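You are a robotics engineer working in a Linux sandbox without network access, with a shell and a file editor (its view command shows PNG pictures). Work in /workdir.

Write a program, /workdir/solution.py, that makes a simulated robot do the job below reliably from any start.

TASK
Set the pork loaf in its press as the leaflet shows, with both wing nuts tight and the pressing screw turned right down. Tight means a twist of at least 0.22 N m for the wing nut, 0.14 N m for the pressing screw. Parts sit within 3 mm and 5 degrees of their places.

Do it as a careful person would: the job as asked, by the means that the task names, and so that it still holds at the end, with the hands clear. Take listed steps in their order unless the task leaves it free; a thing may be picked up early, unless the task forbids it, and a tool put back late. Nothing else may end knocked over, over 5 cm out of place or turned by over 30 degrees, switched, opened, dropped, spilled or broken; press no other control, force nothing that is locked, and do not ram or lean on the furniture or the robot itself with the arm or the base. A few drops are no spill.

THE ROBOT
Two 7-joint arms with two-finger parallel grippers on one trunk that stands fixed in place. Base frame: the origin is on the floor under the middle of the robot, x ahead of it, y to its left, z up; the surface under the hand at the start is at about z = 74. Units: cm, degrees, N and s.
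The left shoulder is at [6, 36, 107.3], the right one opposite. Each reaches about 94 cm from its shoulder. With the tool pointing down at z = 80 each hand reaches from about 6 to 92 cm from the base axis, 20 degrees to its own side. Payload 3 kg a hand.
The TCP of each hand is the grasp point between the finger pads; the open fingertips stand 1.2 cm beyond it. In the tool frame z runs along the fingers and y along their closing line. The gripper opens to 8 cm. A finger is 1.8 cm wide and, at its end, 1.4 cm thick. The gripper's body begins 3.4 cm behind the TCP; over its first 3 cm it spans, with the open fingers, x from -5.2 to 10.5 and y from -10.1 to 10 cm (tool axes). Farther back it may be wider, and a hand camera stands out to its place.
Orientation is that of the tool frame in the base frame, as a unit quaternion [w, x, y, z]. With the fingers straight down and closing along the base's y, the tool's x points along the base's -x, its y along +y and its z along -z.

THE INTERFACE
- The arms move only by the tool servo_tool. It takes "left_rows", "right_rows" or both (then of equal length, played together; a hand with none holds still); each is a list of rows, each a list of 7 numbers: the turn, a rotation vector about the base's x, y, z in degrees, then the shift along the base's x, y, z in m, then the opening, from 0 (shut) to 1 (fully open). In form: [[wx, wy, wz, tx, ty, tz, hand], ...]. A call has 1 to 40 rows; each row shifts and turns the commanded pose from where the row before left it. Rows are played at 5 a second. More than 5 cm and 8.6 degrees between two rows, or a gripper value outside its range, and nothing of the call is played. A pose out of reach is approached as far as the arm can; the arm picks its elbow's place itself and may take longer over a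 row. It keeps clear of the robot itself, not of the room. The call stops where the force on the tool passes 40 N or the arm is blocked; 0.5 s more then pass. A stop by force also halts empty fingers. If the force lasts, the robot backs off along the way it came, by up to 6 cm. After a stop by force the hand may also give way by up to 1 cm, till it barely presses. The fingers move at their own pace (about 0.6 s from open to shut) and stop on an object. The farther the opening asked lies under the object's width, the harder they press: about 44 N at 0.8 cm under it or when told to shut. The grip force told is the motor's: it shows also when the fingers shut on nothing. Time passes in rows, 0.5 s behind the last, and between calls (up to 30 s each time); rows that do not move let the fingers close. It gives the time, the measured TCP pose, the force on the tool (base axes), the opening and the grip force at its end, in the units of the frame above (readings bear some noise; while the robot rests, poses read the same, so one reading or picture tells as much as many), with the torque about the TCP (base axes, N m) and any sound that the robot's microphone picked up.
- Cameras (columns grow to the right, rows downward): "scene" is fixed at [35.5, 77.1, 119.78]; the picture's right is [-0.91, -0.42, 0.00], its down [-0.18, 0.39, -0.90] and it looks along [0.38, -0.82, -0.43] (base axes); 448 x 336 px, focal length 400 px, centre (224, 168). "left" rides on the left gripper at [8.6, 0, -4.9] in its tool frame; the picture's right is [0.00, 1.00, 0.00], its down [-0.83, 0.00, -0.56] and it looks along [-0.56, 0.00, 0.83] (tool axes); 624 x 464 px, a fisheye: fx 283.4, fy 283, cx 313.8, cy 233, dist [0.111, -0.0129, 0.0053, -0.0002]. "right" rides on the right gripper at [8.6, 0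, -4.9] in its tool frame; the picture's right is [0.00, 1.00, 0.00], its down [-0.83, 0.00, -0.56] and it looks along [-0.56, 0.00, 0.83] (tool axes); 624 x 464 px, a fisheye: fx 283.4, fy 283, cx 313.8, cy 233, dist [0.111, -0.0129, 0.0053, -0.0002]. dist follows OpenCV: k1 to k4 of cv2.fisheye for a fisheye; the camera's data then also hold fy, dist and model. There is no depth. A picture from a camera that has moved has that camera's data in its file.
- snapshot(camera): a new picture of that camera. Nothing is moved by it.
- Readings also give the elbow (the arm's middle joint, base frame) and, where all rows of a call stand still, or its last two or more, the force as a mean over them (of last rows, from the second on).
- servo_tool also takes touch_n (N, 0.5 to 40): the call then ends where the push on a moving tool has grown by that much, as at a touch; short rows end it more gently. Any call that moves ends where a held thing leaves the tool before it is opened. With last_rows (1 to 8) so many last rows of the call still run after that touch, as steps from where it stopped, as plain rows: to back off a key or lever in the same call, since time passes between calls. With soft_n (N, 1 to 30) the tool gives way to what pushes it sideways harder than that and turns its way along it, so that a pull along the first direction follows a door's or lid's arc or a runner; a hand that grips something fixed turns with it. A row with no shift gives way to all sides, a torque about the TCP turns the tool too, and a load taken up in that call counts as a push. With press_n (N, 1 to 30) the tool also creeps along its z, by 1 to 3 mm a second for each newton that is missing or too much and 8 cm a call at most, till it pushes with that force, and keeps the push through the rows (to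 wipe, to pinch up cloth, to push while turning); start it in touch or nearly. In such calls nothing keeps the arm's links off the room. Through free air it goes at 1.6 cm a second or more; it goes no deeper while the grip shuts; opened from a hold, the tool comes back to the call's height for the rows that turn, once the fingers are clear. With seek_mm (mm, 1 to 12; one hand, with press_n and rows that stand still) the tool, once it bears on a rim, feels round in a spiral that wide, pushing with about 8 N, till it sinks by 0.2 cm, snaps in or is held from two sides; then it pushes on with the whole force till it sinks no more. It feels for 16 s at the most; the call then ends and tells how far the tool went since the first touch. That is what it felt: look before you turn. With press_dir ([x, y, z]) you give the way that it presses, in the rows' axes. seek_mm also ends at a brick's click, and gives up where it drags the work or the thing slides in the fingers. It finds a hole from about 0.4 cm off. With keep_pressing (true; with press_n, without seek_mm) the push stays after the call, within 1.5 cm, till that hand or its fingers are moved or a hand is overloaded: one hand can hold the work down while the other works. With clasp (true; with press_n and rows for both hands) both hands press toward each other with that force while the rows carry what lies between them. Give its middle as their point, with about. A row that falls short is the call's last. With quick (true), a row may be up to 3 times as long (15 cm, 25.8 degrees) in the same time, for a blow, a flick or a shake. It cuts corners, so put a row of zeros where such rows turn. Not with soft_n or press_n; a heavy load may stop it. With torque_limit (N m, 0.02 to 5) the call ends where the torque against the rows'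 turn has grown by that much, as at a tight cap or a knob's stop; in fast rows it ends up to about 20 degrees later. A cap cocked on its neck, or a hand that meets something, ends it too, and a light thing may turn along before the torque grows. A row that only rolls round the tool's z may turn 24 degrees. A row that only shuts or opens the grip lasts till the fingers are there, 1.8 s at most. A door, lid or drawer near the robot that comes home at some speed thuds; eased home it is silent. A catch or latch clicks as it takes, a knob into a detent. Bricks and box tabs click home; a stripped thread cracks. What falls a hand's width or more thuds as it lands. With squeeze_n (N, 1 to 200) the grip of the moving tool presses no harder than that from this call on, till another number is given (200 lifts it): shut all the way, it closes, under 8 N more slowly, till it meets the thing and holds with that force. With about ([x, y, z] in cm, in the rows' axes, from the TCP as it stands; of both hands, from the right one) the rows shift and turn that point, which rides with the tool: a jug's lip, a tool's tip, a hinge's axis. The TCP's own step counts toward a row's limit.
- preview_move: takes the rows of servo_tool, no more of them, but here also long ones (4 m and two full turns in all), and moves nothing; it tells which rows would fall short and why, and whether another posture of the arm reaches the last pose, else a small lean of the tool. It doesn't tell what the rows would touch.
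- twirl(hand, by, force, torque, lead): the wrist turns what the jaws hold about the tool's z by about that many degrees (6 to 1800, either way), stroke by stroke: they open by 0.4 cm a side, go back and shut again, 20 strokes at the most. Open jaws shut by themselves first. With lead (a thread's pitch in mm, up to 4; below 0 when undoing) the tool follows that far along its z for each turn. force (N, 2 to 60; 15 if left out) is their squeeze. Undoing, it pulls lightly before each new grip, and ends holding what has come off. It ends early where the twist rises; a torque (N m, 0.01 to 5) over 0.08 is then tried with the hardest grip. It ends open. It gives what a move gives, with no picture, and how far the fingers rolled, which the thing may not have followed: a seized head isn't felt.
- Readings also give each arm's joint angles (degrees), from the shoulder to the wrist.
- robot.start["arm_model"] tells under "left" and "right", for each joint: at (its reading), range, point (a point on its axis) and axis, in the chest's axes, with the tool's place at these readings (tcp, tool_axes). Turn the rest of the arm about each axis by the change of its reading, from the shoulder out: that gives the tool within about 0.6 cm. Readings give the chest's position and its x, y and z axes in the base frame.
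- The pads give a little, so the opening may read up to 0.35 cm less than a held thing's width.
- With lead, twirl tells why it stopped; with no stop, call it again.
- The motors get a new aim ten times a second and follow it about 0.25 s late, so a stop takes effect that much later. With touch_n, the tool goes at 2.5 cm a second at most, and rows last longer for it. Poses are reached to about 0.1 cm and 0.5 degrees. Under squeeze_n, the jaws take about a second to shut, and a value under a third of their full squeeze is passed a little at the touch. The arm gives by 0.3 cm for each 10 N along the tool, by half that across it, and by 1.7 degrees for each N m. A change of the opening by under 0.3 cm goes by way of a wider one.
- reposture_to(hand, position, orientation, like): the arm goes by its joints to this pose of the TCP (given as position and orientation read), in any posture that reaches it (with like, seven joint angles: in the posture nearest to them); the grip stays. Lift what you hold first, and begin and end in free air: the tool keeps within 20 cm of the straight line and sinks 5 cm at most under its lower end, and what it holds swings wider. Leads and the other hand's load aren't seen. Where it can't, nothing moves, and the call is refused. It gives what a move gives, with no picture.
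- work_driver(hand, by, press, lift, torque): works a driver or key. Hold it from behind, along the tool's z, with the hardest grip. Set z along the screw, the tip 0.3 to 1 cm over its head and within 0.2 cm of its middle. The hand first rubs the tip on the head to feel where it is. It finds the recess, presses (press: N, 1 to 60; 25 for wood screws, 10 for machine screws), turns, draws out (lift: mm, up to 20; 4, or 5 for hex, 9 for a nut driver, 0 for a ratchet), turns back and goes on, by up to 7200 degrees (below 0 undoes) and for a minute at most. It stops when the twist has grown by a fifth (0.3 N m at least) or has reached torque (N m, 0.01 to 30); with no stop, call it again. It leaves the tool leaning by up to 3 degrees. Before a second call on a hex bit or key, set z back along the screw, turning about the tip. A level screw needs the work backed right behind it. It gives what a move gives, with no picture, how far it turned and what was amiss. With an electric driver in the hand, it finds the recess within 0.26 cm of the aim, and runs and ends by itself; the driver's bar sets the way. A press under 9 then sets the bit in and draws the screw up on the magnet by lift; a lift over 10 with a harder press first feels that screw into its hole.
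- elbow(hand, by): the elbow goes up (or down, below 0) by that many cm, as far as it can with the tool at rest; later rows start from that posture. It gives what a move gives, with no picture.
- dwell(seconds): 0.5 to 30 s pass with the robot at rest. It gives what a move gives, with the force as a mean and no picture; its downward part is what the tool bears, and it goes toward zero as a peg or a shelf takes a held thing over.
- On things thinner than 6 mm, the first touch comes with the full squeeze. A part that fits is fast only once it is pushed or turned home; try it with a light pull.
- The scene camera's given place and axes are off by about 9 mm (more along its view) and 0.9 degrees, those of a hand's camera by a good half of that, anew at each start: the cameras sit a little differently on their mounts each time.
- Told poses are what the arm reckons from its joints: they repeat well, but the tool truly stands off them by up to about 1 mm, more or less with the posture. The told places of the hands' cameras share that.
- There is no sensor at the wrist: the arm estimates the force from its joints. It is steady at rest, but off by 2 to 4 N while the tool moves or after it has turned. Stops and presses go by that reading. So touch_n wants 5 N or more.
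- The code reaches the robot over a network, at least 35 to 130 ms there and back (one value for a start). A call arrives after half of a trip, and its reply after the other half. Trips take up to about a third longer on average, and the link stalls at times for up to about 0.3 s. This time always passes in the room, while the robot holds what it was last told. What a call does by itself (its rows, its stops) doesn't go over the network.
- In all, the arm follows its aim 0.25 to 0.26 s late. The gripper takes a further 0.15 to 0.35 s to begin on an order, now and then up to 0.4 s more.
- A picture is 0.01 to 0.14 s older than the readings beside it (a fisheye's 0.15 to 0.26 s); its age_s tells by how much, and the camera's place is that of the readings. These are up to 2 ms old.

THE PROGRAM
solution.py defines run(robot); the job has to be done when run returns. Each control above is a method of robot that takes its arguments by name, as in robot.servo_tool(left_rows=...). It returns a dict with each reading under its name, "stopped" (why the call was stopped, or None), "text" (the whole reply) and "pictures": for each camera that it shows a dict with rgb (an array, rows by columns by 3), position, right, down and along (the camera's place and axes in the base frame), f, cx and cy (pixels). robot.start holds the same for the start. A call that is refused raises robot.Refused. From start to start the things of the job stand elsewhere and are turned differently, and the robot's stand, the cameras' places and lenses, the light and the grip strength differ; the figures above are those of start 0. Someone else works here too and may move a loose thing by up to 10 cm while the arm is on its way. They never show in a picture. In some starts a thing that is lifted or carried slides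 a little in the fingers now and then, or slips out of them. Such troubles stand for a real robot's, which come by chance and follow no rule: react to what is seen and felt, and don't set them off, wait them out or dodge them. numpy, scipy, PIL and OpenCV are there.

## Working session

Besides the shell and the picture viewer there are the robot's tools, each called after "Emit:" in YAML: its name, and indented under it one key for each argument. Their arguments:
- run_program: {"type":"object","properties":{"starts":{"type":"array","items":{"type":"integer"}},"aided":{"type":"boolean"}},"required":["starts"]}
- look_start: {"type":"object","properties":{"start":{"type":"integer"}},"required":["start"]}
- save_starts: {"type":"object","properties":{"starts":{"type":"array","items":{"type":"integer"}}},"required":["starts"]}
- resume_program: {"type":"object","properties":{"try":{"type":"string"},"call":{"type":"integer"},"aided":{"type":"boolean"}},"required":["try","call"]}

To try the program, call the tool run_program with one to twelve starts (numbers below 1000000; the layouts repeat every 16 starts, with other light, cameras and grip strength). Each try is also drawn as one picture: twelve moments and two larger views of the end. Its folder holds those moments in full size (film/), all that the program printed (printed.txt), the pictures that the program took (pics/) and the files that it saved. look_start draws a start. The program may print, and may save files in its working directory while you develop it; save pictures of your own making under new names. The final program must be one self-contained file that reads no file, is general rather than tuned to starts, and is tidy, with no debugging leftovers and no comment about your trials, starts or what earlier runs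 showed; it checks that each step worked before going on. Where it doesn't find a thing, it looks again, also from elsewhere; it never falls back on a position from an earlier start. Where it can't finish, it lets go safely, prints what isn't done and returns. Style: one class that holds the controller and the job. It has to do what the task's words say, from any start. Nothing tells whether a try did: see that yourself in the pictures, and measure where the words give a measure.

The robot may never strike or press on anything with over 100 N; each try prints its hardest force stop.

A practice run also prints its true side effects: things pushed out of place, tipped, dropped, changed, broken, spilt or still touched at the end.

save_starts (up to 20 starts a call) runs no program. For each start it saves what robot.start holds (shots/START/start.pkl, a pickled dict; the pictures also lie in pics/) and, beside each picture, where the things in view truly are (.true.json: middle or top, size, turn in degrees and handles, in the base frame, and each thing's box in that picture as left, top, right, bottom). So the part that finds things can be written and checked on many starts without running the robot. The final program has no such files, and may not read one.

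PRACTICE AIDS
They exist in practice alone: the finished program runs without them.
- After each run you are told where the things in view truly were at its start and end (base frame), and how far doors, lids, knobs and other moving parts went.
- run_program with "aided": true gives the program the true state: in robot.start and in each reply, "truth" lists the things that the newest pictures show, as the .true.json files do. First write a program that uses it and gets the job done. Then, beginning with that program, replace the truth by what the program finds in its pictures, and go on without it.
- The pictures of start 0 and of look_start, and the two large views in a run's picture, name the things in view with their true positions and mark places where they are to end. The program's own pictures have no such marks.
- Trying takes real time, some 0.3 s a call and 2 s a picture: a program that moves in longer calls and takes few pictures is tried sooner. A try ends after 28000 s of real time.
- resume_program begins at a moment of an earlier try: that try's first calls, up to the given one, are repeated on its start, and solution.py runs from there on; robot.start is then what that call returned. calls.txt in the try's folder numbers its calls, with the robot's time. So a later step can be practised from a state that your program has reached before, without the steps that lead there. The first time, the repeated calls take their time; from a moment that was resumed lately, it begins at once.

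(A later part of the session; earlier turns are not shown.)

```bash
cd /workdir && sed -n 520,750p src/50_job.py; cat dev/debug_tail.py; cat dev/brief.sh
```

```text
        found = self.fit_in(view, thing, leeway([0.15, 0.15, 0.15], [1.5, 1.5, 2]))
        under = self.fit_in(view, host, leeway([0.15, 0.15, 0.06], [0.3, 0.3, 0.6]))
        if found.score < 0.25 or not self.sits(step, found.frame, under.frame @ pose(step.seat)):
            raise Trouble(f"the {thing.name} is not seen to sit where it should")
        if host is self.foot:
            self.update(host, under.frame)

    def note_mounted(self, thing, step):
        seat = self.seat_of(step)
        if thing.name in THREADS:
            seat = pose([*seat[:2, 3], thing.frame[2, 3]], about_z(heading(thing.frame[:3, 0])))
        thing.frame, thing.step = seat, step

    def install(self, step):
        """Bring a part to its seat, by way of stopovers where one grip cannot do it."""
        name, seat, self.step = step.name, self.seat_of(step), step
        place = make_place(spun(seat, 180 if name == "bar" else 10), step.depth, SLIDE[name], True)
        for _ in range(4):
            loose = [thing for thing in self.named(name) if not thing.step and thing.frame is not None]
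            for thing in loose:
                if self.sits(step, thing.frame, seat):
                    return self.note_mounted(thing, step)
            plans = [(plan_carry(self.maps(thing), self.inside, name, thing.frame, place), thing)
                     for thing in loose]
            plans = [(carry, thing) for carry, thing in plans if carry]
            if not plans:
                raise Trouble(f"no {name} is seen that a hand can take")
            carry, thing = min(plans, key=lambda plan: (not plan[0].place.final, plan[0].cost))
            self.pick(thing, carry)
            if carry.grip.skew:
                self.measure_hold(self.look())
            if not carry.place.final:
                self.put_down([carry.place])
                continue
            spot = self.insert(step, place)
            self.let_go(spot.opening, spot.frame)
            self.check_seated(thing, step)
            return self.note_mounted(thing, step)
        raise Trouble(f"the {name} could not be brought into a good grip")

    def slide_foot(self):
        """Slide the foot by its ring to where both arms can work on it, if that is worth while."""
        parts = [thing for thing in self.things if thing.name in SLIDE and thing.frame is not None]
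        drag = plan_drag(self.maps, self.inside, self.foot, parts)
        if drag:
            self.use(drag.hand)
            self.opening[self.hand] = 8.0
            self.travel(raised(self.foot.frame @ drag.hold, ROD_TOP + 1))
            self.update(self.foot, self.confirm(self.foot))
            tool = self.foot.frame @ drag.hold
            self.move(raised(tool, ROD_TOP), rest=0)
            self.feel(raised(tool, 1.5), 10.0, 0.5)
            self.move(raised(tool, 1.2))
            if self.feel(raised(tool, -1.0), stride=0.15) > 1.3:
                raise Trouble("the hand met something on its way down to the foot's ring")
            self.move(raised(self.tool(), 0.17), rest=1)
            if abs(self.open_to(0) - 6.95) > 0.4:
                raise Trouble("the fingers did not get hold of the foot's ring")
            hold = inverse(self.foot.frame) @ self.tool()
            path = slid(self.foot.frame, np.outer(np.linspace(0, 1, 12), drag.move)) @ hold
            stopped = self.play({self.hand: steps_along(path, 0.6, 3.0)}, rest=2)
            self.update(self.foot, self.tool() @ inverse(hold))
            self.open_to(8.0)
            self.move(raised(self.tool(), ROD_TOP + 1), 2.0)
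            if stopped:
                raise Trouble(f"the foot did not slide: {stopped}")
            self.update(self.foot, self.confirm(self.foot))
        if shortfall(self.foot.frame[None])[0] > 200:
            raise Trouble("the foot stands too far away to turn the nuts")

    # ------------------------------------------------------------ threads

    def roll(self, angle, stride, sink=0.0, **options):
        """Roll the upright tool by an angle; gives the angle rolled, and why it stopped short."""
        start, count = self.tool(), int(abs(angle) / stride) + 1
        steps = np.tile([0, 0, angle / count, 0, 0, -sink / count / 100], (count, 1))
        stopped = self.play({self.hand: steps}, **options)
        turn = heading(self.tool()[:3, 0]) - heading(start[:3, 0])
        return angle / 2 + wrapped(turn - angle / 2), stopped

    def approach_thread(self, thing):
        """Bring an upright hand over a threaded part, the present one if it can turn it well."""
        thread, maps = THREADS[thing.name], self.maps(thing)
        sweep = spun(thing.frame, 15) @ thread.hold
        costs = {hand: (crowding(maps, hand, sweep, thread.opening) + strain(hand, sweep))[
            abs(posture(hand, sweep).twist + 45) < 110].max() + 3 * (hand != self.hand) for hand in HANDS}
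        self.use(min(costs, key=costs.get))
        if costs[self.hand] == np.inf:
            raise Trouble(f"no hand has room to turn the {thing.name}")
        frames = spun(thing.frame, 180)
        thing.frame = frames[abs(self.stroke_left(frames @ thread.hold) - 110).argmin()]
        self.opening[self.hand] = thread.opening
        self.travel(raised(thing.frame @ thread.hold, 3.5))

    def stroke_left(self, tools):
        """How far the wrist can go on doing up from these poses, within its middle half turn."""
        return 90 + SIDE[self.hand] * (posture(self.hand, tools).twist + 45)

    def sight_thread(self, thing):
        """Find from above how a threaded part stands; tells whether it is turned as was thought."""
        view = self.look()
        found = self.fit_in(view, self.foot, leeway([0.2, 0.2, 0.05], [0.2, 0.2, 2]))
        if found.score < 0.3:
            raise Trouble("the press is not seen where it was")
        self.update(self.foot, found.frame)
        fits = [self.fit_in(view, thing, leeway([0.15] * 3, [0.5, 0.5, 8]), start=frame)
                for frame in spun(thing.frame, 30)[:6]]
        found = max(fits, key=lambda found: found.score + 0.03 * (found is fits[0]))
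        if found.score < 0.3:
            raise Trouble(f"the {thing.name} is not seen on its thread")
        before, thing.frame = thing.frame, self.settled(thing.name, found.frame)
        thing.frame[:2, 3] = (thing.frame + self.seat_of(thing.step))[:2, 3] / 2
        return angle_between(before[:3, 0], thing.frame[:3, 0]) < 20

    def height_left(self, thing):
        """How far a threaded part has still to go down."""
        return thing.frame[2, 3] - self.table - THREADS[thing.name].home

    def stroke(self, thing, angle, pace, limit):
        """Grip a threaded part, do it up by an angle and let go.

        Gives the twist that it took at the end, and whether the stroke was cut short. The wrist's
        reading has an offset that wanders, so the twist is its drop as the fingers open.
        """
        thread = THREADS[thing.name]
        if not -0.35 < self.open_to(0) - thread.width < 0.9:
            raise Trouble(f"the fingers did not get hold of the {thing.name}")
        start = self.tool()
        turn, stopped = self.roll(-angle, pace, thread.pitch * angle / 360, rest=2, torque_limit=limit)
        if turn < -150:
            middle = (start[:2, 3] + self.tool()[:2, 3]) / 2
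            thing.frame[:2, 3] += 0.6 * (middle - thing.frame[:2, 3])
        thing.frame = screwed(thing.frame, -turn, thread.pitch)
        thing.frame[2, 3] -= min(0, self.height_left(thing))
        loaded = self.reading("wrist_torque")[2]
        self.open_to(thread.opening)
        return loaded - self.reading("wrist_torque")[2], bool(stopped)

    def tighten(self, thing):
        """Do a part up, in shorter and slower strokes as it comes down, till it takes its twist."""
        thread, twists, resists, turned = THREADS[thing.name], [0.0, 0.0], False, 0
        while min(twists[-2:]) < thread.twist:
            if self.stroke_left(self.tool()) < (-35 if resists else 10):
                thing.frame = thing.frame @ pose(rotation=about_z(180))
                self.roll(180, 23)
                self.move(thing.frame @ thread.hold, rest=0)
                turned += 180
            if turned > 3600 or len(twists) > 120:
                raise Trouble(f"the {thing.name} does not get tight")
            room = self.stroke_left(self.tool())
            if resists:
                twist, stopped = self.stroke(thing, thread.nudge, thread.pace, 0.9)
            elif self.height_left(thing) < 0.25:
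                twist, stopped = self.stroke(thing, min(room, 48), thread.pace, 0.35)
            else:
                twist, stopped = self.stroke(thing, room, 15, 0.6)
            twists.append(0.9 if stopped and resists else twist)
            resists = stopped or twist > 0.17

    def turn_home(self, step):
        """Turn a threaded part down until it is tight, and look whether it is right down."""
        thing = next(thing for thing in self.things if thing.step is step)
        self.approach_thread(thing)
        if not self.sight_thread(thing):
            self.approach_thread(thing)
        if self.feel(thing.frame @ THREADS[thing.name].hold) > 0.3:
            raise Trouble(f"the hand met something on its way down to the {thing.name}")
        self.tighten(thing)
        self.move(raised(self.tool(), 4), 1.0)
        self.sight_thread(thing)
        if self.height_left(thing) > 0.28:
            raise Trouble(f"the {thing.name} is tight before it is down")

    # ------------------------------------------------------------ the whole job

    def clear_hand(self):
        """Put down what the hand still holds, and get the hand clear."""
        if self.held and self.reading("gripper_width") > 0.6:
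            self.move(raised(self.tool(), 1))
            self.measure_hold(self.look())
            self.put_down(stopovers(self.maps(self.held.thing), self.inside, self.held.thing.name))
        elif self.hand:
            self.held = None
            self.open_to(max(self.opening[self.hand], self.reading("gripper_width") + 1.2))
            self.move(self.withdraw(self.tool(), 4), 1.0)

    def persist(self, action, *arguments):
        """Do a step; after trouble, clear the hand, look the table over and try again."""
        for attempt in range(7):
            try:
                if attempt or not self.surveys:
                    self.clear_hand()
                    self.survey()
                action(*arguments)
                self.doubts = 0
                return
            except (Trouble, self.robot.Refused) as trouble:
                print("trouble:", trouble)
        raise Trouble("it went wrong too often")

    def give_up(self, jobs):
        """Leave the hands empty and clear, and tell what is not done."""
        for action in (self.clear_hand, self.clear_hand, self.park):
            try:
                action()
            except (Trouble, self.robot.Refused) as trouble:
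                print("trouble:", trouble)
        print("not done:", "; ".join(label for label, *_ in jobs))

    def run(self):
        jobs = [("bring the press foot within reach", self.slide_foot)]
        for step in STEPS:
            jobs.append((f"put the {step.name} in place", self.install, step))
            if step.name in THREADS:
                jobs.append((f"tighten the {step.name}", self.turn_home, step))
        jobs.append(("move the hands clear", self.park))
        for number, (_, *job) in enumerate(jobs):
            try:
                self.persist(*job)
            except Trouble:
                return self.give_up(jobs[number:])
        print("done: the loaf is in the press, and the nuts and the screw are tight")


def run(robot):
    PressSetter(robot).run()


# ================================================================ development only
import pickle, time, traceback, base64, zlib, builtins
np.set_printoptions(linewidth=200, suppress=True, precision=2)
LOG = dict(views=[], fits=[], states=[])
RESUME = None
STOP_AT = None
LOUD = False
#@@OPTIONS@@
_fit, _joined = fit, joined
TEXT = []


def print(*a, **k):
    line = ' '.join(map(str, a)); TEXT.append(line)
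    if LOUD or line.startswith(('trouble', 'done', 'not done', 'Traceback')):
        builtins.print(('[%d s%d] ' % (JOB.robot.calls, JOB.stage) if not LOUD else '') + line[-600:])


def joined(parts):
    r = _joined(parts); r.first_part = parts[0][0]; r.parts = [(_name(b), f) for b, f in parts]
    return r


def _name(body):
    return next((n for n, k in kinds().items() if k.body is getattr(body, 'first_part', body)), '?')


def fit(body, frame, views, spread, others=(), pivot=None):
    r = _fit(body, frame, views, spread, others, pivot)
    if len(views) == 1 and hasattr(views[0], 'number') and not JOB.surveying and not JOB.holding:
        LOG['fits'].append(dict(name=_name(body), parts=getattr(body, 'parts', None), view=views[0].number, start=frame, frame=r.frame, score=r.score, spread=spread, pivot=pivot,
                                others=[(next(n for n, k in kinds().items() if k.bulk is b), f) for b, f in others]))
        print('      fit#%d v%d %s %.2f d%s r%s' % (len(LOG['fits']) - 1, views[0].number, _name(body), r.score, r.frame[:3, 3] - frame[:3, 3], turn_of(r.frame[:3, :3] @ frame[:3, :3].T).round(1)))
    return r


class Counting:
    def __init__(self, robot):
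        self.robot, self.calls, self.start, self.Refused = robot, 0, robot.start, robot.Refused

    def __getattr__(self, name):
        def call(**k):
            self.calls += 1
            return getattr(self.robot, name)(**k)
        return call


class Debug(PressSetter):
    surveying = holding = False

    def measure_hold(self, view):
        global fit
        before, scores, logged = self.held.pose, [], fit
        def quiet(*a, **k):
            r = _fit(*a, **k); scores.append(r.score); return r
        fit = quiet
        try:
            r = super().measure_hold(view)
        finally:
            fit = logged
        LOG['fits'].append(dict(name=self.held.thing.name, view=view.number, frame=view.tool @ self.held.pose, score=max(scores), others=[]))
        step = self.held.pose[:3, 3] - before[:3, 3]
        print('      %s#%d v%d hold %s first %.2f best %.2f of %d d%s' % ('SLID' if np.linalg.norm(step) > 0.4 else 'fit', len(LOG['fits']) - 1, view.number, self.held.thing.name, scores[0], max(scores), len(scores), step))
        return r

    def say(self, *a):
        print('[%d t%.0f]' % (self.robot.calls, self.state['t']), *a)

    def brief(self):
        h = self.hand
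        return '%s p%s F%s Tz%.2f w%.2f' % (h[0], np.array(self.state[h + '_position']), np.array(self.state[h + '_wrist_force']).round(1), self.state[h + '_wrist_torque'][2], self.state[h + '_gripper_width']) if h else ''

    def play(self, steps, rest=0, **options):
        r = super().play(steps, rest, **options)
        sound = {k: v for k, v in self.state.items() if 'sound' in k or 'heard' in k or 'microphone' in k}
        if (r and 'torque grew' not in r) or sound or (options and 'torque_limit' not in options):
            self.say('   play', options, self.brief(), (r or '')[:110], sound or '')
        return r

    def follow(self, paths, stride, rest=2):
        before = {h: self.state[h + '_joint angles'] for h in paths}
        try:
            super().follow(paths, stride, rest)
        except Trouble:
            for h, p in paths.items():
                self.say('   MISS', h, 'goal', p[-1][:3, 3], 'is', self.tool(h)[:3, 3], 'turn', turn_of(self.tool(h)[:3, :3] @ p[-1][:3, :3].T), 'J', before[h], '->', self.state[h + '_joint angles'], 'elbow', self.state[h + '_elbow'], 'model twist %.0f' % posture(h, p[-1]).twist)
                LOG.setdefault('misses', []).append((self.robot.calls, h, p, dict(self.state, pictures=None)))
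            self.say('   TEXT', ' | '.join(l for l in self.state['text'].split('\n') if not l.startswith(('left_', 'right_', 'chest')))[:500])
            raise

    def open_to(self, width, **o):
        self.last_width = self.reading('gripper_width')
        r = super().open_to(width, **o)
        if not width and self.stage not in (9, 11, 13): self.say('   shut', self.brief(), 'G%.0f' % self.reading('grasp_force'))
        return r

    def look(self, hand=None):
        v = super().look(hand)
        v.number = len(LOG['views'])
        LOG['views'].append(dict(jpg=cv2.imencode('.png', v.rgb)[1], call=self.robot.calls, **{k: getattr(v, k) for k in ('hand', 'tool', 'width', 'told_eye', 'told_axes', 'focal', 'centre', 'bend')}))
        return v

    def survey(self):
        self.surveying, t, n = True, time.process_time(), len(LOG['views'])
        LOG.setdefault('surveys', []).append((n, self.pack()))
        try:
            super().survey()
        finally:
            self.surveying = False
            self.say('survey v%d %.0fs table %.2f' % (n, time.process_time() - t, self.table), ' '.join('%s%s%s' % (x.name[:3], carried(x.frame, kinds()[x.name].body.middle).round(1), 'T%.0f' % angle_between(x.frame[:3, 2], [0, 0, 1]) if x.frame[2, 2] < .9999 else '') for x in self.things + self.fixtures if x.frame is not None and not getattr(x, 'step', 0)))

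    def pick(self, thing, carry):
        self.say(' pick', thing.name, carry.hand, 'cost %.1f lean %.0f' % (carry.cost, lean_of(carry.tool)), 'grip', carry.grip.tool[:3, 3], carry.grip.width, 'skew', carry.grip.skew, 'final', carry.place.final)
        super().pick(thing, carry)
        self.say(' picked', self.brief())

    def aim(self, step, before=None):
        r = super().aim(step, before)
        self.say('   aim', r.point, 'n', r.count, 'KEPT' if r is before else '', 'hold', self.held.pose[:3, 3], 'part', (self.tool() @ self.held.pose)[:3, 3] - r.point, 'lean %.1f' % angle_between((self.tool() @ self.held.pose)[:3, 2], [0, 0, 1]))
        return r

    def let_go(self, opening, frame):
        self.say('   letgo', self.held.thing.name, 'part', (self.tool() @ self.held.pose)[:3, 3], 'seat', frame[:3, 3], self.brief())
        super().let_go(opening, frame)

    def stroke(self, thing, angle, pace, limit):
        z = self.height_left(thing)
        r = super().stroke(thing, angle, pace, limit)
        self.say('   STROKE %.0f/%.0f twist %.2f %s left %.2f J7 %.0f |' % (angle, (z - self.height_left(thing)) / THREADS[thing.name].pitch * 360, r[0], 'STOP' if r[1] else '', self.height_left(thing), self.reading('joint angles')[6]), self.brief(), 'held w%.2f' % self.last_width)
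        return r

    def lift_elbow(self, hand):
        j = self.state[hand + '_joint angles']
        super().lift_elbow(hand)
        if abs(j[2]) > 24: self.say('   elbow', hand, j[:3], self.state[hand + '_joint angles'][:3])

    def turn_home(self, step):
        super().turn_home(step)
        thing = next(t for t in self.things if t.step is step)
        self.say(' tight', thing.name, 'left %.2f' % self.height_left(thing))

    def pack(self):
        keep = {k: v for k, v in vars(self).items() if k not in ('robot', 'state', 'resumed') and not callable(v)}
        return base64.b85encode(zlib.compress(pickle.dumps(keep))).decode()

    def keep(self, label):
        LOG['states'].append((self.stage, self.robot.calls, label, self.pack()))
        return True

    def persist(self, action, *a):
        label = action.__name__ + (' %s' % a[0].name if a else '')
        self.stage += 1
        if RESUME and self.stage < self.resumed:
            return
        if STOP_AT == self.stage and self.keep(label):
            raise SystemExit
        self.keep(label)
        self.say('== stage', self.stage, label)
        super().persist(action, *a)


def run(robot):
    global JOB
    JOB = job = Debug(Counting(robot))
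    job.stage = 0
    if RESUME:
        vars(job).update(pickle.loads(zlib.decompress(base64.b85decode(RESUME[1]))))
        job.resumed, job.stage, job.robot.calls = job.stage, 0, RESUME[0]
        for x in job.things + [job]:
            x.step = x.step and next(s for s in STEPS if s.name == x.step.name and s.seat[0] == x.step.seat[0])
    t = time.process_time()
    try:
        (EXPERIMENT if 'EXPERIMENT' in globals() else Debug.run)(job)
    except BaseException:
        print(traceback.format_exc())
    job.say('end, cpu %.0f' % (time.process_time() - t))
    LOG.update(mounts=job.mounts, tints=job.tints, things=job.things, table=job.table)
    pickle.dump(LOG, open('log.pkl', 'wb'))
    open('log.txt', 'w').write('\n'.join(TEXT) + '\n')
#!/bin/bash
# essentials of a run's log
for d in /workdir/runs/$1*; do echo "### $(basename $d)"; grep -v "^      fit\|Traceback\|^  File\|^    [a-z~(]\|^SystemExit\|^$" $d/log.txt | grep -E "${2:-trouble|not found|pick |seek|stopped|end,|Error|not done}" | sed 's/stopped in row \([0-9]*\) ([a-z]* hand)/row\1/; s/the force on the tool changed.*/touch/; s/it sank and bears.*/sank/; s/; the commanded.*//; s/, .press_dir.: \[0, 0, -1\]//' | cut -c1-${3:-170}; done
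```

```bash
cd /workdir && cat src/00_head.py src/15_parts.py src/45_plans.py
```

```text
"""Sets a wrapped pork loaf in its screw press, with two arms and their hand cameras.

Lengths are in cm, angles in degrees, forces in N. Poses are 4 x 4 matrices in the base frame.
"""
import functools
import itertools
from types import SimpleNamespace as Record

import cv2
import numpy as np
from scipy import ndimage
from scipy.linalg import block_diag
from scipy.optimize import least_squares
from scipy.spatial import ConvexHull
from scipy.spatial.transform import Rotation, Slerp

TRUST = 0.3                     # weight of one edge point against what is expected of a pose

PLATE, RING_TOP, ROD_TOP = 1.2, 1.9, 16.0       # heights on the press foot
TUBE_TOP, BAR_TOP = 13.2, 14.4
RODS = (-7.0, 7.0)
SHANK = 2.3                     # length of the pressing screw below its collar
BOARD = 0.8                     # thickness of the boards
LARGE = 12.0                    # radius above which a thing can only lie flat
ROUND = ("mould", "loaf", "plunger", "tube")
TWO_ENDED = ("mould", "loaf", "tube", "bar")
HANDS = ("left", "right")
AREA = np.array([[44.0, 116.0], [-72.0, 76.0]])     # x and y of the region that is searched
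COLOURS = ("table", "bamboo", "steel", "edge", "dark", "red", "green", "brass")
SIDE = dict(left=1, right=-1)
SHOULDER = np.array([6, 36, 107.3])
REACH = 71.1                    # farthest that the wrist is taken from the shoulder
DOWN = np.diag([-1.0, 1, -1])
FINGERTIP = 1.17                # how far the fingers stand beyond the tool's point
MARGINS = (0.2, 0.4, 0.8, 1.4, 2.4)
STOPOVER_PRICE = 9.0
DRAG_PRICE = 6.0


@functools.cache
def hand_shape(width):
    """What the gripper hides from its own camera, in the tool frame."""
    solids = [box(2.6, 10.2, (-10, -3.2))]
    for side in (-1, 1):
        inner = width / 2 - 0.2
        finger = [box(1.05, (inner, inner + 1.8), (-0.9, 1.15)),
                  np.vstack([box(1.1, (inner + 0.5, inner + 1.8), (-0.9, -0.8)),
                             box(1.3, (inner + 0.5, inner + 3.2), (-3.4, -2.2))])]
        solids += [corners * [1, side, 1] for corners in finger]
    return shape(solids, spacing=2.0)


# ---------------------------------------------------------------- the things

def cylinder(radius, low, high, x=0.0, y=0.0, count=32):
    return turned([(radius, low), (radius, high)], x, y, count)


def loaf_shape():
    end = [(2.08, 0), (2.3, 0.18), (2.4, 0.45)]
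    ties = [cylinder(2.43, z - 0.22, z + 0.22) for z in (1.56, 3.9, 6.24)]
    return shape([turned(end + [(radius, 7.8 - z) for radius, z in end])] + ties,
                 [(2.08, 0, 0, 7.8, 1), (2.08, 0, 0, 0, -1)])


def plunger_shape():
    return shape([turned([(2.35, 0), (2.5, 0.15), (2.5, 0.4)], count=48),
                  turned([(0.9, 0.4), (0.9, 2.9), (0.8, 3)])], [(0.8, 0, 0, 3, 1)])


def foot_shape():
    plate = np.vstack([box(9.46, 4.96, (0, PLATE - 0.05)), box(9.41, 4.91, (PLATE - 0.01, PLATE))])
    rod = [(0.4, PLATE), (0.39, ROD_TOP - 0.2), (0.2, ROD_TOP)]
    return shape([plate, cylinder(3.55, PLATE, RING_TOP)] + [turned(rod, x) for x in RODS],
                 [(3.18, 0, 0, RING_TOP, 1)])


def nut_shape():
    rim = [(0.5, 0.4), (0.9, 0.4), (1.45, 0.6), (2.1, 1.6), (2, 2.3), (1.35, 2.3), (0.7, 1.1)]
    wing = np.array([(x, y, z) for x, z in rim for y in (-0.22, 0.22)])
    return shape([cylinder(0.9, 0, 1.2), wing, wing * [-1, 1, 1]],
                 [(0.39, 0, 0, 1.2, 1), (0.39, 0, 0, 0, -1)], 0.12)


def bar_shape():
    holes = [(radius, x, 0, z, side) for radius, x in ((0.44, RODS[0]), (0.44, RODS[1]), (0.55, 0))
             for z, side in ((0, -1), (1.2, 1))]
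    return shape([box(8.8, 1.4, (0, 1.2))], holes)


def pipe_shape(outer, inner, height):
    return shape([cylinder(outer, 0, height, count=48 if outer > 2 else 32)],
                 [(inner, 0, 0, height, 1), (inner, 0, 0, 0, -1)])


def rack_shape():
    """The block, pegs and rails that one of the boards carries."""
    rails = [box((x - 0.5, x + 0.5), (3, 9), (BOARD, BOARD + 0.8)) for x in (-4, 4)]
    pegs = [cylinder(0.3, BOARD, BOARD + 1, x, -6, count=12) for x in (0, 10)]
    return shape([box((-11.6, -8.4), (-7.6, -4.4), (BOARD, BOARD + 2.6))] + rails + pegs,
                 [(0.55, -10, -6, BOARD + 2.6, 1)])


def rests(*choices):
    """Orientations to look for a thing in, from triples of a lean, a range of yaws and its step."""
    return [about_z(yaw) @ about_x(lean) for lean, span, step in choices
            for yaw in range(0, span, step)]


def tumbled(name):
    """Orientations of a part that may have come to lean on anything."""
    leans = range(20, 91 if name in TWO_ENDED else 171, 20)
    ways = rests(*[(lean, 360, round(22 / np.sin(np.radians(lean)))) for lean in leans])
    return [way @ about_z(turn) for way in ways for turn in range(0, 1 if name in ROUND else 180, 30)]


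@functools.cache
def kinds():
    """Each kind of thing: its shape, its colour, and how it may lie. Origin: middle of the base."""
    round_ended = rests((0, 1, 1), (90, 180, 15))
    board = [box(16.5, 12.5, (0, BOARD))] + [box(x, 12.5, (BOARD, BOARD + 0.4))
                                             for x in ((-16.5, -15.9), (15.9, 16.5))]
    tent = np.vstack([box(21, 9.65, (0, 0.01)), box(21, 0.01, (26.5, 26.51))])
    screw = [turned([(0.37, 0), (0.45, 0.08), (0.45, SHANK)]), cylinder(0.9, SHANK, 4.5),
             rounded(2.6, 0.7, (4.5, 6), 0.45)]
    table = {
        "board": (shape(board, spacing=0.5), "bamboo", rests((0, 180, 4))),
        "leaflet": (shape([tent], spacing=0.5), "steel", rests((0, 180, 3))),
        "foot": (foot_shape(), "steel", rests((0, 180, 6))),
        "bar": (bar_shape(), "red", rests((0, 180, 6), (45, 360, 6), (90, 180, 6))),
        "loaf": (loaf_shape(), "green", round_ended),
        "tube": (pipe_shape(0.89, 0.43, 12), "dark", rests((0, 1, 1), (90, 180, 8))),
        "nut": (nut_shape(), "brass", rests((0, 180, 20), (100, 360, 20), (180, 180, 20))),
        "screw": (shape(screw, spacing=0.15), "dark", rests((0, 180, 20), (104, 360, 15))),
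        "mould": (pipe_shape(2.88, 2.56, 9), "edge", rests((0, 1, 1), (12, 360, 45), (90, 180, 10))),
        "plunger": (plunger_shape(), "steel", rests((0, 1, 1), (122, 360, 20), (180, 1, 1))),
    }
    table["rack"], table["peg"] = (rack_shape(), None, []), (shape([cylinder(0.4, 0, 3)]), None, [])
    found = {name: Record(name=name, body=body, bulk=body, colour=colour, rests=ways)
             for name, (body, colour, ways) in table.items()}
    stave = box((2.53, 2.86), 0.46, (0, 9))
    found["mould"].bulk = shape([stave @ about_z(yaw) for yaw in range(0, 360, 18)], spacing=9)
    return found


# ---------------------------------------------------------------- choosing grips and places

# Where each part is gripped: yaw of the jaws, x and height of the point, width there, how much
# higher the hand may stay to keep off what is below, and a price.
GRIP_POINTS = dict(
    mould=[(0, 0, 7.3, 5.76, 0, 0), (0, 0, 8.2, 5.76, 0, 0.6), (0, 0, 5.5, 5.76, 0, 1)],
    loaf=[(0, 0, z, 4.84, 0, price) for z, price in ((4.5, 0), (6, 0), (7, 0.3), (7.4, 2))],
    plunger=[(0, 0, 2.75, 1.8, 0.2, 0), (0, 0, 2.1, 1.8, 0.6, 1)],
    tube=[(0, 0, z, 1.78, 0.8, price) for z, price in ((11, 0), (11.7, 1), (8, 1))],
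    bar=[(0, x, 1.4, 2.8, 0.4, 0.9 * abs(x)) for x in (0, -2, 2, -4, 4, -6, 6)],
    nut=[(90, 0, 1.85, 4.15, 0.7, 0), (0, 0, 1.4, 1.8, 0.45, 2)],
    screw=[(0, 0, 5.2, 1.4, 0.3, 0), (90, 0, 5.3, 5.2, 0.85, 1), (0, 0, 3.3, 1.8, 0.8, 2)])
# How far above its seat a part may be let go, to slide the rest of the way.
SLIDE = dict(mould=0, loaf=3.5, plunger=0.9, tube=1.0, bar=0, nut=0, screw=0)
# How each part can be put down on the way, with the number of spots to try for that.
UPRIGHT = [(np.eye(3), 6)]
LYING = [(rotation, 2) for rotation in rests((90, 180, 45))]
FLAT = [(rotation, 3) for rotation in rests((0, 180, 45))]
STOPOVERS = dict(mould=UPRIGHT + LYING, loaf=UPRIGHT + LYING, tube=UPRIGHT + LYING, plunger=UPRIGHT,
                 bar=FLAT, nut=FLAT, screw=[(rotation, 2) for rotation in rests((97, 360, 45))])


def spun(frame, step):
    """The frame turned about its own z by each multiple of the step."""
    return np.array([frame @ pose(rotation=about_z(yaw)) for yaw in range(0, 360, step)])


def screwed(frame, angle, pitch):
    """The frame after it is done up by an angle on a right-handed thread."""
    return frame @ pose((0, 0, -pitch * angle / 360), about_z(-angle))


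def twins(name, frame):
    """The poses in which a part looks the same as in this one."""
    frames = spun(frame, 10 if name in ROUND else 180)
    if name in TWO_ENDED:
        flip = pose(2 * kinds()[name].body.middle, about_x(180))
        frames = np.concatenate([frames, frames @ flip])
    return frames


@functools.cache
def grips(name):
    """The ways to hold a part, cheapest first. A skew grip is good only for moving it aside."""
    body, ways = kinds()[name].body, []
    near_palm = palm_points()[palm_points()[:, 2] > -6.5]
    skews = (0, -11, 11, -21, 21) if name == "bar" else (0,)
    pitches = range(-30, 31, 10) if name == "bar" else range(-130, 131, 10)
    for (yaw, x, z, width, spare, price), pitch, skew, play in itertools.product(
            GRIP_POINTS[name], pitches, skews, (1.5, 0.8)):
        tool = tool_pose((x, 0, z), yaw, pitch) @ pose(rotation=about_x(skew))
        opening = round(width + play + abs(skew) / 50, 1)
        if (gap_to(body, carried(tool, finger_points(opening))).min() > 0.2
                and gap_to(body, carried(tool, near_palm)).min() > 0.3):
            price += abs(skew) / 4 + min(1, abs(pitch) / 50) + 2 * (1.5 - play)
            ways.append(Record(tool=tool, width=width, opening=opening, skew=skew, spare=spare,
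                               price=price))
    return sorted(ways, key=lambda way: way.price)


def best_pick(maps, hand, name, frame, grip):
    """The cheapest tool pose that takes the part with this grip, and its cost."""
    tools = twins(name, frame) @ grip.tool
    tools = tools[posture(hand, tools).usable & posture(hand, raised(tools, 5)).usable]
    if not len(tools):
        return None, np.inf
    rise = (0.2 - headroom(maps.widened[1], tools, finger_points(grip.opening))).clip(0, grip.spare)
    tools = raised(tools, rise)
    costs = strain(hand, tools) + 3 * rise + crowding(maps, hand, tools, grip.opening)
    return tools[costs.argmin()], costs.min()


def best_place(maps, hand, place, tool_in_part, width):
    """The cheapest of a place's poses for a part held so, with how far above it to let go."""
    tools = place.frames @ tool_in_part
    hovering = raised(tools, place.depth + 1.5)
    usable = posture(hand, tools).usable & posture(hand, hovering).usable
    frames, tools, hovering = place.frames[usable], tools[usable], hovering[usable]
    if not len(tools):
        return Record(cost=np.inf)
    opening = min(8.0, round(width + 1.0, 1))
    rise = np.maximum(0.3 - headroom(maps.widened[0], tools, finger_points(opening)),
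                      0.4 - headroom(maps.widened[1], tools, palm_points())).clip(0, place.slide)
    costs = (np.maximum(strain(hand, tools), strain(hand, hovering)) + 0.3 * rise
             + crowding(maps, hand, raised(tools, rise), opening))
    best = costs.argmin()
    return Record(cost=costs[best], frame=frames[best], rise=rise[best], opening=opening)


def best_carry(maps, name, frame, place, bound=np.inf):
    """The cheapest way for one hand to take a part from its pose to a place, or None."""
    best = None
    for (number, grip), hand in itertools.product(enumerate(grips(name)), HANDS):
        if grip.price < bound and not (grip.skew and place.final):
            if (number, hand) not in place.costs:
                place.costs[number, hand] = best_place(maps, hand, place, grip.tool, grip.width).cost
            cost = grip.price + place.costs[number, hand] + place.spent.get((number, hand), 0)
            tool, more = best_pick(maps, hand, name, frame, grip) if cost < bound else (None, 0)
            if cost + more < bound:
                bound = cost + more
                best = Record(cost=bound, hand=hand, grip=grip, tool=tool, place=place,
                              key=(number, hand))
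    return best


def make_place(frames, depth=0.0, slide=0.0, final=False):
    """Equally good poses for a part, how deep it goes in there, and how far it may slide in."""
    return Record(frames=frames, depth=depth, slide=slide, final=final, costs={}, spent={})


def stopovers(maps, inside, name):
    """Roomy level places, best within both arms' reach, where a part can be gripped anew."""
    kind, places, found = kinds()[name], grid(0.5), []
    heights = maps.widened[0][cells_of(places, 0.2)]
    level = ndimage.maximum_filter(heights, 3) - ndimage.minimum_filter(heights, 3) < 0.1
    level &= (inside > 0.5) & (heights < heights.min() + BOARD + 0.3)
    room = np.pad(0.5 * ndimage.distance_transform_edt(level), 30)
    farthest = np.hypot(places[..., 0] - SHOULDER[0], abs(places[..., 1]) + SHOULDER[1])
    for rotation, count in STOPOVERS[name]:
        cover = carried(resting(kind, rotation, (0, 0, 0)), kind.body.points)[:, :2]
        cells = np.vstack([cover * share for share in (0, 1, 2)]).round().astype(int) + 30
        margin = np.min([room[x:x + len(level), y:y + level.shape[1]]
                         for x, y in np.unique(cells, axis=0)], 0)
        merit = np.where(margin > 0.9, np.minimum(margin, 4) - 0.3 * (farthest - 74).clip(0), -99)
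        for _ in range(count):
            cell = np.unravel_index(merit.argmax(), merit.shape)
            if merit[cell] > -99:
                frame = resting(kind, rotation, [*places[cell], heights[cell]])
                found.append(make_place(twins(name, frame), slide=1.0))
                merit[np.linalg.norm(places - places[cell], axis=-1) < 8] = -99
    return found


def plan_carry(maps, inside, name, frame, place):
    """The next carry toward the place: straight there if that is easy enough, else to a stopover."""
    best = best_carry(maps, name, frame, place)
    bound = best.cost - STOPOVER_PRICE if best else np.inf
    for stop in stopovers(maps, inside, name) if bound > 1 else []:
        onward = best_carry(maps, name, stop.frames[0], place, bound)
        later = onward.cost if onward else 40 + 20 * (stop.frames[0][2, 2] < 0.5)
        first = best_carry(maps, name, frame, stop, bound - later) if later < bound else None
        if first:
            best, bound = first, first.cost + later
    return best


def shortfall(frames):
    """A cost for how far the press's rods and middle lie from where upright tools reach easily."""
    points = frames[:, None, :2, 3] + np.array([*RODS, 0])[:, None] * frames[:, None, :2, 0]
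    far = np.array([np.linalg.norm(points - SHOULDER[:2] * [1, side], axis=-1) for side in (1, -1)])
    return (0.2 * (far - 75.5).clip(0, 12) ** 2).sum((0, 2)) + 100 * (far.min(0) - 77.5).clip(0).sum(1)


def slid(frame, moves):
    """The frame after each of these moves along x and y and about the vertical."""
    frames = shifted([frame] * len(moves), moves * [1, 1, 0])
    frames[:, :3, :3] = spin(moves * [0, 0, 1]) @ frame[:3, :3]
    return frames


def pick_cost(maps, name, frame):
    """What the cheapest way to pick a part up costs."""
    best = 50.0
    for grip, hand in itertools.product(grips(name), HANDS):
        if grip.price < best:
            best = min(best, grip.price + best_pick(maps, hand, name, frame, grip)[1])
    return best


def plan_drag(maps_for, inside, foot, parts):
    """How to slide the foot, held by its ring, to where the arms work better; None if it may stay.

    maps_for(thing, frame) gives the obstacles without that thing and with the foot in that pose.
    """
    def burden(frame):
        return sum(pick_cost(maps_for(part, frame), part.name, part.frame) for part in near)

    near = [part for part in parts if abs(part.frame[1, 3] - foot.frame[1, 3]) < 22]
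    around, maps, start = maps_for(foot, foot.frame), maps_for(None, foot.frame), foot.frame
    moves = np.mgrid[-20:5:1.0, -12:13:1.0, -80:81:10.0].reshape(3, -1).T
    costs = shortfall(slid(start, moves)) + np.linalg.norm(moves * [0.1, 0.1, 0.02], axis=1)
    plate = skin([box(9.5, 5, (0.2, 0.3))], 0.9)
    holds = np.array([tool_pose((0, 0, PLATE + FINGERTIP + 0.12), yaw, pitch)
                      for yaw in range(0, 360, 6) for pitch in (0, -8, 8)])
    prices = [(price, hand, number) for hand in HANDS for number, price in enumerate(
        crowding(maps, hand, start @ holds, 8.0) + strain(hand, start @ holds)) if price < np.inf]
    best, bound, tried = None, shortfall(start[None])[0] + burden(start) - DRAG_PRICE, []
    for cost, move in zip(np.sort(costs), moves[np.argsort(costs)]):
        if cost > bound or len(tried) == 25:
            break
        path = slid(start, np.outer(np.linspace(0, 1, 9), move))
        if (any(np.linalg.norm((move - other) * [1, 1, 0.1]) < 2.5 for other in tried)
                or inside[cells_of(carried(path[-1], plate), 0.5)].min() < 0.5
                or headroom(around.widened[2], path[-1:], plate).min() < -0.05
                or headroom(around.widened[1], path[1:], plate).min() < -0.05):
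            continue
        tried.append(move)
        for price, hand, number in sorted(prices)[:12]:
            tools = path @ holds[number]
            if (np.isfinite(crowding(around, hand, tools, 8.0)).all()
                    and abs(np.diff(posture(hand, tools).twist)).max() < 90):
                total = cost + burden(path[-1])
                if total < bound:
                    best, bound = Record(hand=hand, move=move, hold=holds[number], price=price), total
                break
    return best
```

```bash
cd /workdir && awk '/== stage 12/{f=1} f' runs/025_start20/log.txt | cut -c1-230 | head -70; for s in 22 19 23; do echo "#### $s"; awk '/== stage 12/{f=1} /== stage 13/{f=0} f' runs/025_start$s/log.txt | cut -c1-230 | head -40; done
```

```text
[617 t1139] == stage 12 install screw
[617 t1139]  pick screw left cost 1.2 lean 0 grip [0.  0.  5.3] 5.2 skew 0 final True
      fit#102 v99 screw 0.68 d[0.02 0.12 0.03] r[ 0.3 -0.2 -0.2]
[621 t1150]    play {'touch_n': 7.0} l p[72.86  2.8  80.39] F[-0.2 -1.3 -1.1] Tz-0.12 w6.73  
[622 t1152]    shut l p[72.87  2.8  80.39] F[-0.5 -1.1 -1. ] Tz-0.08 w5.15 G35
[623 t1154]  picked l p[72.9   2.86 84.4 ] F[-0.8  0.  -1.4] Tz-0.06 w5.15
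      fit#103 v100 hold screw first 0.59 best 0.66 of 49 d[-0.29 -0.03 -0.2 ]
      fit#104 v100 foot 0.80 d[-0.05  0.03  0.04] r[0.1 0.3 0.2]
[625 t1159]    aim [62.93 15.3  86.9 ] n 260  hold [-0.29 -0.01  5.07] part [ 0.05 -0.32  4.68] lean 6.4
      fit#105 v101 hold screw first 0.66 best 0.69 of 49 d[0.25 0.07 0.02]
      fit#106 v101 foot 0.82 d[-0.01  0.05  0.01] r[0.1 0.2 0.2]
[627 t1162]    aim [62.95 15.32 86.87] n 260  hold [-0.05  0.05  5.1 ] part [-0.03  0.25  2.44] lean 2.6
[629 t1167]    play {'touch_n': 8.0} l p[63.02 15.06 92.27] F[-0.1  1.   1.4] Tz-0.17 w5.15 stopped in row 12 (left hand): the force on the tool changed by as much as was asked; the commanded pose now l 
[630 t1176]    play {'press_n': 9, 'seek_mm': 3, 'press_dir': [0, 0, -1]} l p[62.96 15.25 92.11] F[-0.2  0.4  0.4] Tz-0.02 w5.15 stopped in row 1 (left hand): it sank and bears again, or is held from two sides; the commanded pose 
      fit#107 v102 hold screw first 0.64 best 0.66 of 49 d[-0.1  -0.06  0.01]
      fit#108 v102 foot 0.82 d[-0.02  0.02  0.02] r[0.1 0.3 0.2]
[632 t1178]    aim [62.96 15.3  86.88] n 260  hold [-0.14 -0.    5.1 ] part [ 0.09 -0.06  2.4 ] lean 3.8
      fit#109 v103 hold screw first 0.70 best 0.70 of 4 d[-0.03 -0.02 -0.01]
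      fit#110 v103 foot 0.82 d[-0.01  0.02  0.01] r[0.  0.2 0.2]
[634 t1180]    aim [62.95 15.31 86.87] n 260  hold [-0.17 -0.02  5.1 ] part [ 0.   -0.03  2.31] lean 0.3
[636 t1185]    play {'touch_n': 8.0} l p[63.08 15.04 92.26] F[0.2 0.4 0.5] Tz0.04 w5.15 stopped in row 12 (left hand): the force on the tool changed by as much as was asked; the commanded pose now l 
[637 t1202]    play {'press_n': 9, 'seek_mm': 4, 'press_dir': [0, 0, -1]} l p[63.07 15.39 92.09] F[ 3.9 -1.4  6. ] Tz-0.07 w5.15  
[638 t1204]    MISS left goal [63.07 15.39 94.37] is [62.78 15.53 93.02] turn [ 0.4   0.44 -0.4 ] J [10.4, 21.7, 10.7, 112.5, -9.3, 48.4, -37.5] -> [10.2, 20.5, 10.9, 112.6, -9.1, 49.9, -38.1] elbow [24.1, 31.11, 134.11] model twi
[638 t1204]    TEXT t: 1203.5 | left joints allow a turn about the tool's z of: [200.0, -200.0]
trouble: the left arm did not get where it was sent
      fit#111 v104 hold screw first 0.64 best 0.65 of 49 d[-0.29 -0.08 -0.  ]
trouble: the screw cannot be put there as it is held
      fit#112 v105 hold screw first 0.63 best 0.64 of 49 d[-0.04  0.06 -0.01]
trouble: the screw cannot be put there as it is held
      fit#113 v106 hold screw first 0.62 best 0.63 of 49 d[-0.05  0.02 -0.  ]
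trouble: the screw cannot be put there as it is held
      fit#114 v107 hold screw first 0.65 best 0.66 of 49 d[-0.02  0.02  0.01]
trouble: the screw cannot be put there as it is held
      fit#115 v108 hold screw first 0.65 best 0.66 of 49 d[ 0.03 -0.04  0.  ]
trouble: the screw cannot be put there as it is held
      fit#116 v109 hold screw first 0.65 best 0.65 of 49 d[-0.01  0.03 -0.03]
trouble: the screw cannot be put there as it is held
      fit#117 v110 hold screw first 0.63 best 0.65 of 49 d[ 0.03 -0.06  0.03]
trouble: the screw cannot be put there as it is held
      fit#118 v111 hold screw first 0.63 best 0.63 of 49 d[-0.03  0.03  0.  ]
trouble: the screw cannot be put there as it is held
not done: put the screw in place; tighten the screw; move the hands clear
[655 t1230] end, cpu 107
#### 22
[536 t969] == stage 12 install screw
[536 t969]  pick screw right cost 3.5 lean 20 grip [0.  0.  5.3] 5.2 skew 0 final True
      fit#92 v66 screw 0.63 d[-0.1  -0.09  0.03] r[0.3 0.2 0.2]
[540 t977]    play {'touch_n': 7.0} r p[63.92 -0.22 79.23] F[-1.  -1.8 -0.4] Tz0.11 w6.72  
[541 t979]    shut r p[63.91 -0.23 79.21] F[-0.7 -2.  -0.8] Tz0.02 w5.15 G28
[542 t981]  picked r p[63.97 -0.24 83.25] F[-0.4 -0.7 -1.2] Tz-0.03 w5.15
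      fit#93 v67 hold screw first 0.73 best 0.73 of 4 d[-0.14  0.    0.  ]
      fit#94 v67 foot 0.73 d[0.1  0.02 0.02] r[-0.  -0.4  0.1]
[544 t984]    aim [67.14  9.8  86.83] n 260  hold [1.67 0.01 5.  ] part [-0.01  0.17  4.51] lean 3.2
      fit#95 v68 hold screw first 0.73 best 0.73 of 4 d[ 0.04 -0.02  0.01]
      fit#96 v68 foot 0.71 d[ 0.09 -0.    0.  ] r[-0.1 -0.3 -0.1]
[546 t986]    aim [67.14  9.8  86.81] n 260  hold [ 1.71 -0.01  5.01] part [ 0.02 -0.04  2.45] lean 0.6
[548 t991]    play {'touch_n': 8.0} r p[67.2  10.07 92.27] F[ 0.1  1.3 -0.5] Tz-0.03 w5.15 stopped in row 12 (right hand): the force on the tool changed by as much as was asked; the commanded pose now  
[548 t991]    letgo screw part [67.17  9.87 86.98] seat [67.14  9.8  86.81] r p[67.2  10.07 92.27] F[ 0.1  1.3 -0.5] Tz-0.03 w5.15
      fit#97 v69 screw 0.79 d[0.05 0.17 0.04] r[ 2.3 -1.1 -0.7]
      fit#98 v69 foot 0.68 d[ 0.11  0.02 -0.01] r[-0.  -0.3  0. ]
#### 19
[417 t787] == stage 12 install screw
[417 t787]  pick screw right cost 0.1 lean 0 grip [0.  0.  5.2] 1.4 skew 0 final True
      fit#91 v65 screw 0.66 d[ 0.12 -0.02 -0.08] r[-0.  -0.1  0.4]
[421 t795]    play {'touch_n': 7.0} r p[ 54.95 -19.93  79.15] F[-1.   0.5 -0.8] Tz-0.07 w2.86  
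[422 t796]    shut r p[ 54.94 -19.92  79.16] F[-0.7  0.7 -0.6] Tz-0.09 w1.63 G39
[423 t798]  picked r p[ 54.96 -19.92  83.12] F[-1.  -0.1 -2. ] Tz-0.24 w1.63
      fit#92 v66 hold screw first 0.66 best 0.67 of 49 d[-0.06 -0.03  0.1 ]
      fit#93 v66 foot 0.81 d[-0.01  0.03  0.01] r[ 0.1  0.2 -0.1]
[425 t802]    aim [63.63 -1.26 86.92] n 260  hold [ 0.02 -0.05  5.24] part [-0.05  0.14  4.38] lean 1.4
      fit#94 v67 hold screw first 0.67 best 0.67 of 49 d[0.   0.02 0.01]
      fit#95 v67 foot 0.79 d[0.01 0.04 0.03] r[ 0.1  0.2 -0. ]
[427 t804]    aim [63.64 -1.25 86.93] n 256  hold [ 0.02 -0.04  5.25] part [-0.04 -0.1   2.45] lean 0.2
[429 t809]    play {'touch_n': 8.0} r p[63.64 -0.98 92.09] F[-0.3  3.1  1. ] Tz-0.05 w1.60 stopped in row 12 (right hand): the force on the tool changed by as much as was asked; the commanded pose now  
[429 t809]    letgo screw part [63.6  -1.09 86.84] seat [63.64 -1.25 86.93] r p[63.64 -0.98 92.09] F[-0.3  3.1  1. ] Tz-0.05 w1.60
      fit#96 v68 screw 0.85 d[-0.    0.06 -0.07] r[ 0.2 -0.6 -0.3]
      fit#97 v68 foot 0.79 d[-0.02  0.02 -0.  ] r[ 0.2  0.3 -0.1]
#### 23
[441 t873] == stage 12 install screw
[441 t873]  pick screw right cost 0.0 lean 0 grip [0.  0.  5.2] 1.4 skew 0 final True
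      fit#94 v54 screw 0.74 d[ 0.05  0.   -0.13] r[ 0.  -0.1 -0.3]
[445 t880]    play {'touch_n': 7.0} r p[ 67.61 -24.63  79.87] F[ 0.3 -0.6  0.6] Tz0.29 w2.88  
[446 t881]    shut r p[ 67.59 -24.63  79.86] F[-0.3 -0.7  0.6] Tz0.22 w1.63 G43
[447 t883]  picked r p[ 67.57 -24.65  83.91] F[-0.4 -0.8 -1. ] Tz0.09 w1.63
      fit#95 v55 hold screw first 0.75 best 0.75 of 4 d[-0.02 -0.06  0.06]
      fit#96 v55 foot 0.76 d[-0.01  0.08 -0.02] r[ 0.4  0.1 -0. ]
[449 t887]    aim [66.41 -0.98 86.78] n 260  hold [-0.09 -0.07  5.23] part [0.04 0.04 4.4 ] lean 1.1
      fit#97 v56 hold screw first 0.69 best 0.71 of 4 d[-0.08 -0.04  0.06]
      fit#98 v56 foot 0.76 d[ 0.01  0.01 -0.02] r[0.1 0.2 0. ]
[451 t888]    aim [66.45 -0.98 86.78] n 260  hold [-0.18 -0.11  5.29] part [0.   0.1  2.37] lean 0.7
[453 t893]    play {'touch_n': 8.0} r p[66.46 -0.96 91.98] F[0.  1.2 3.8] Tz0.06 w1.63  
[453 t893]    letgo screw part [66.46 -0.94 86.68] seat [66.45 -0.98 86.78] r p[66.46 -0.96 91.98] F[0.  1.2 3.8] Tz0.06 w1.63
      fit#99 v57 screw 0.84 d[-0.05  0.1  -0.12] r[ 0.5  0.2 -0.2]
      fit#100 v57 foot 0.77 d[-0.01  0.08 -0.02] r[ 0.3  0.1 -0. ]
```

```bash
cd /workdir && for s in 19 20 22 23; do echo "#### $s"; grep -B7 " tight " runs/025_start$s/log.txt | grep -v "fit#" | sed 's/ p\[[^]]*\]//; s/F\[[^]]*\]//' | cut -c1-120; done; cat runs/025_start22/printed.txt | tail -20; ls runs/025_start22
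```

```text
#### 19
[259 t497]  tight nut left 0.03
--
[417 t787]  tight nut left 0.02
--
[530 t1023]  tight screw left -0.01
#### 20
[381 t741]  tight nut left 0.01
--
[617 t1139]  tight nut left 0.01
#### 22
[360 t666]  tight nut left -0.02
--
[536 t969]  tight nut left 0.04
--
[721 t1335]  tight screw left -0.01
#### 23
[305 t622]  tight nut left -0.01
--
[441 t873]  tight nut left 0.00
--
[578 t1169]  tight screw left -0.06
[23 s1] trouble: not found: leaflet
[722 s14] done: the loaf is in the press, and the nuts and the screw are tight
calls.txt
film
film.png
log.pkl
log.txt
pics
printed.txt
solution.py
```

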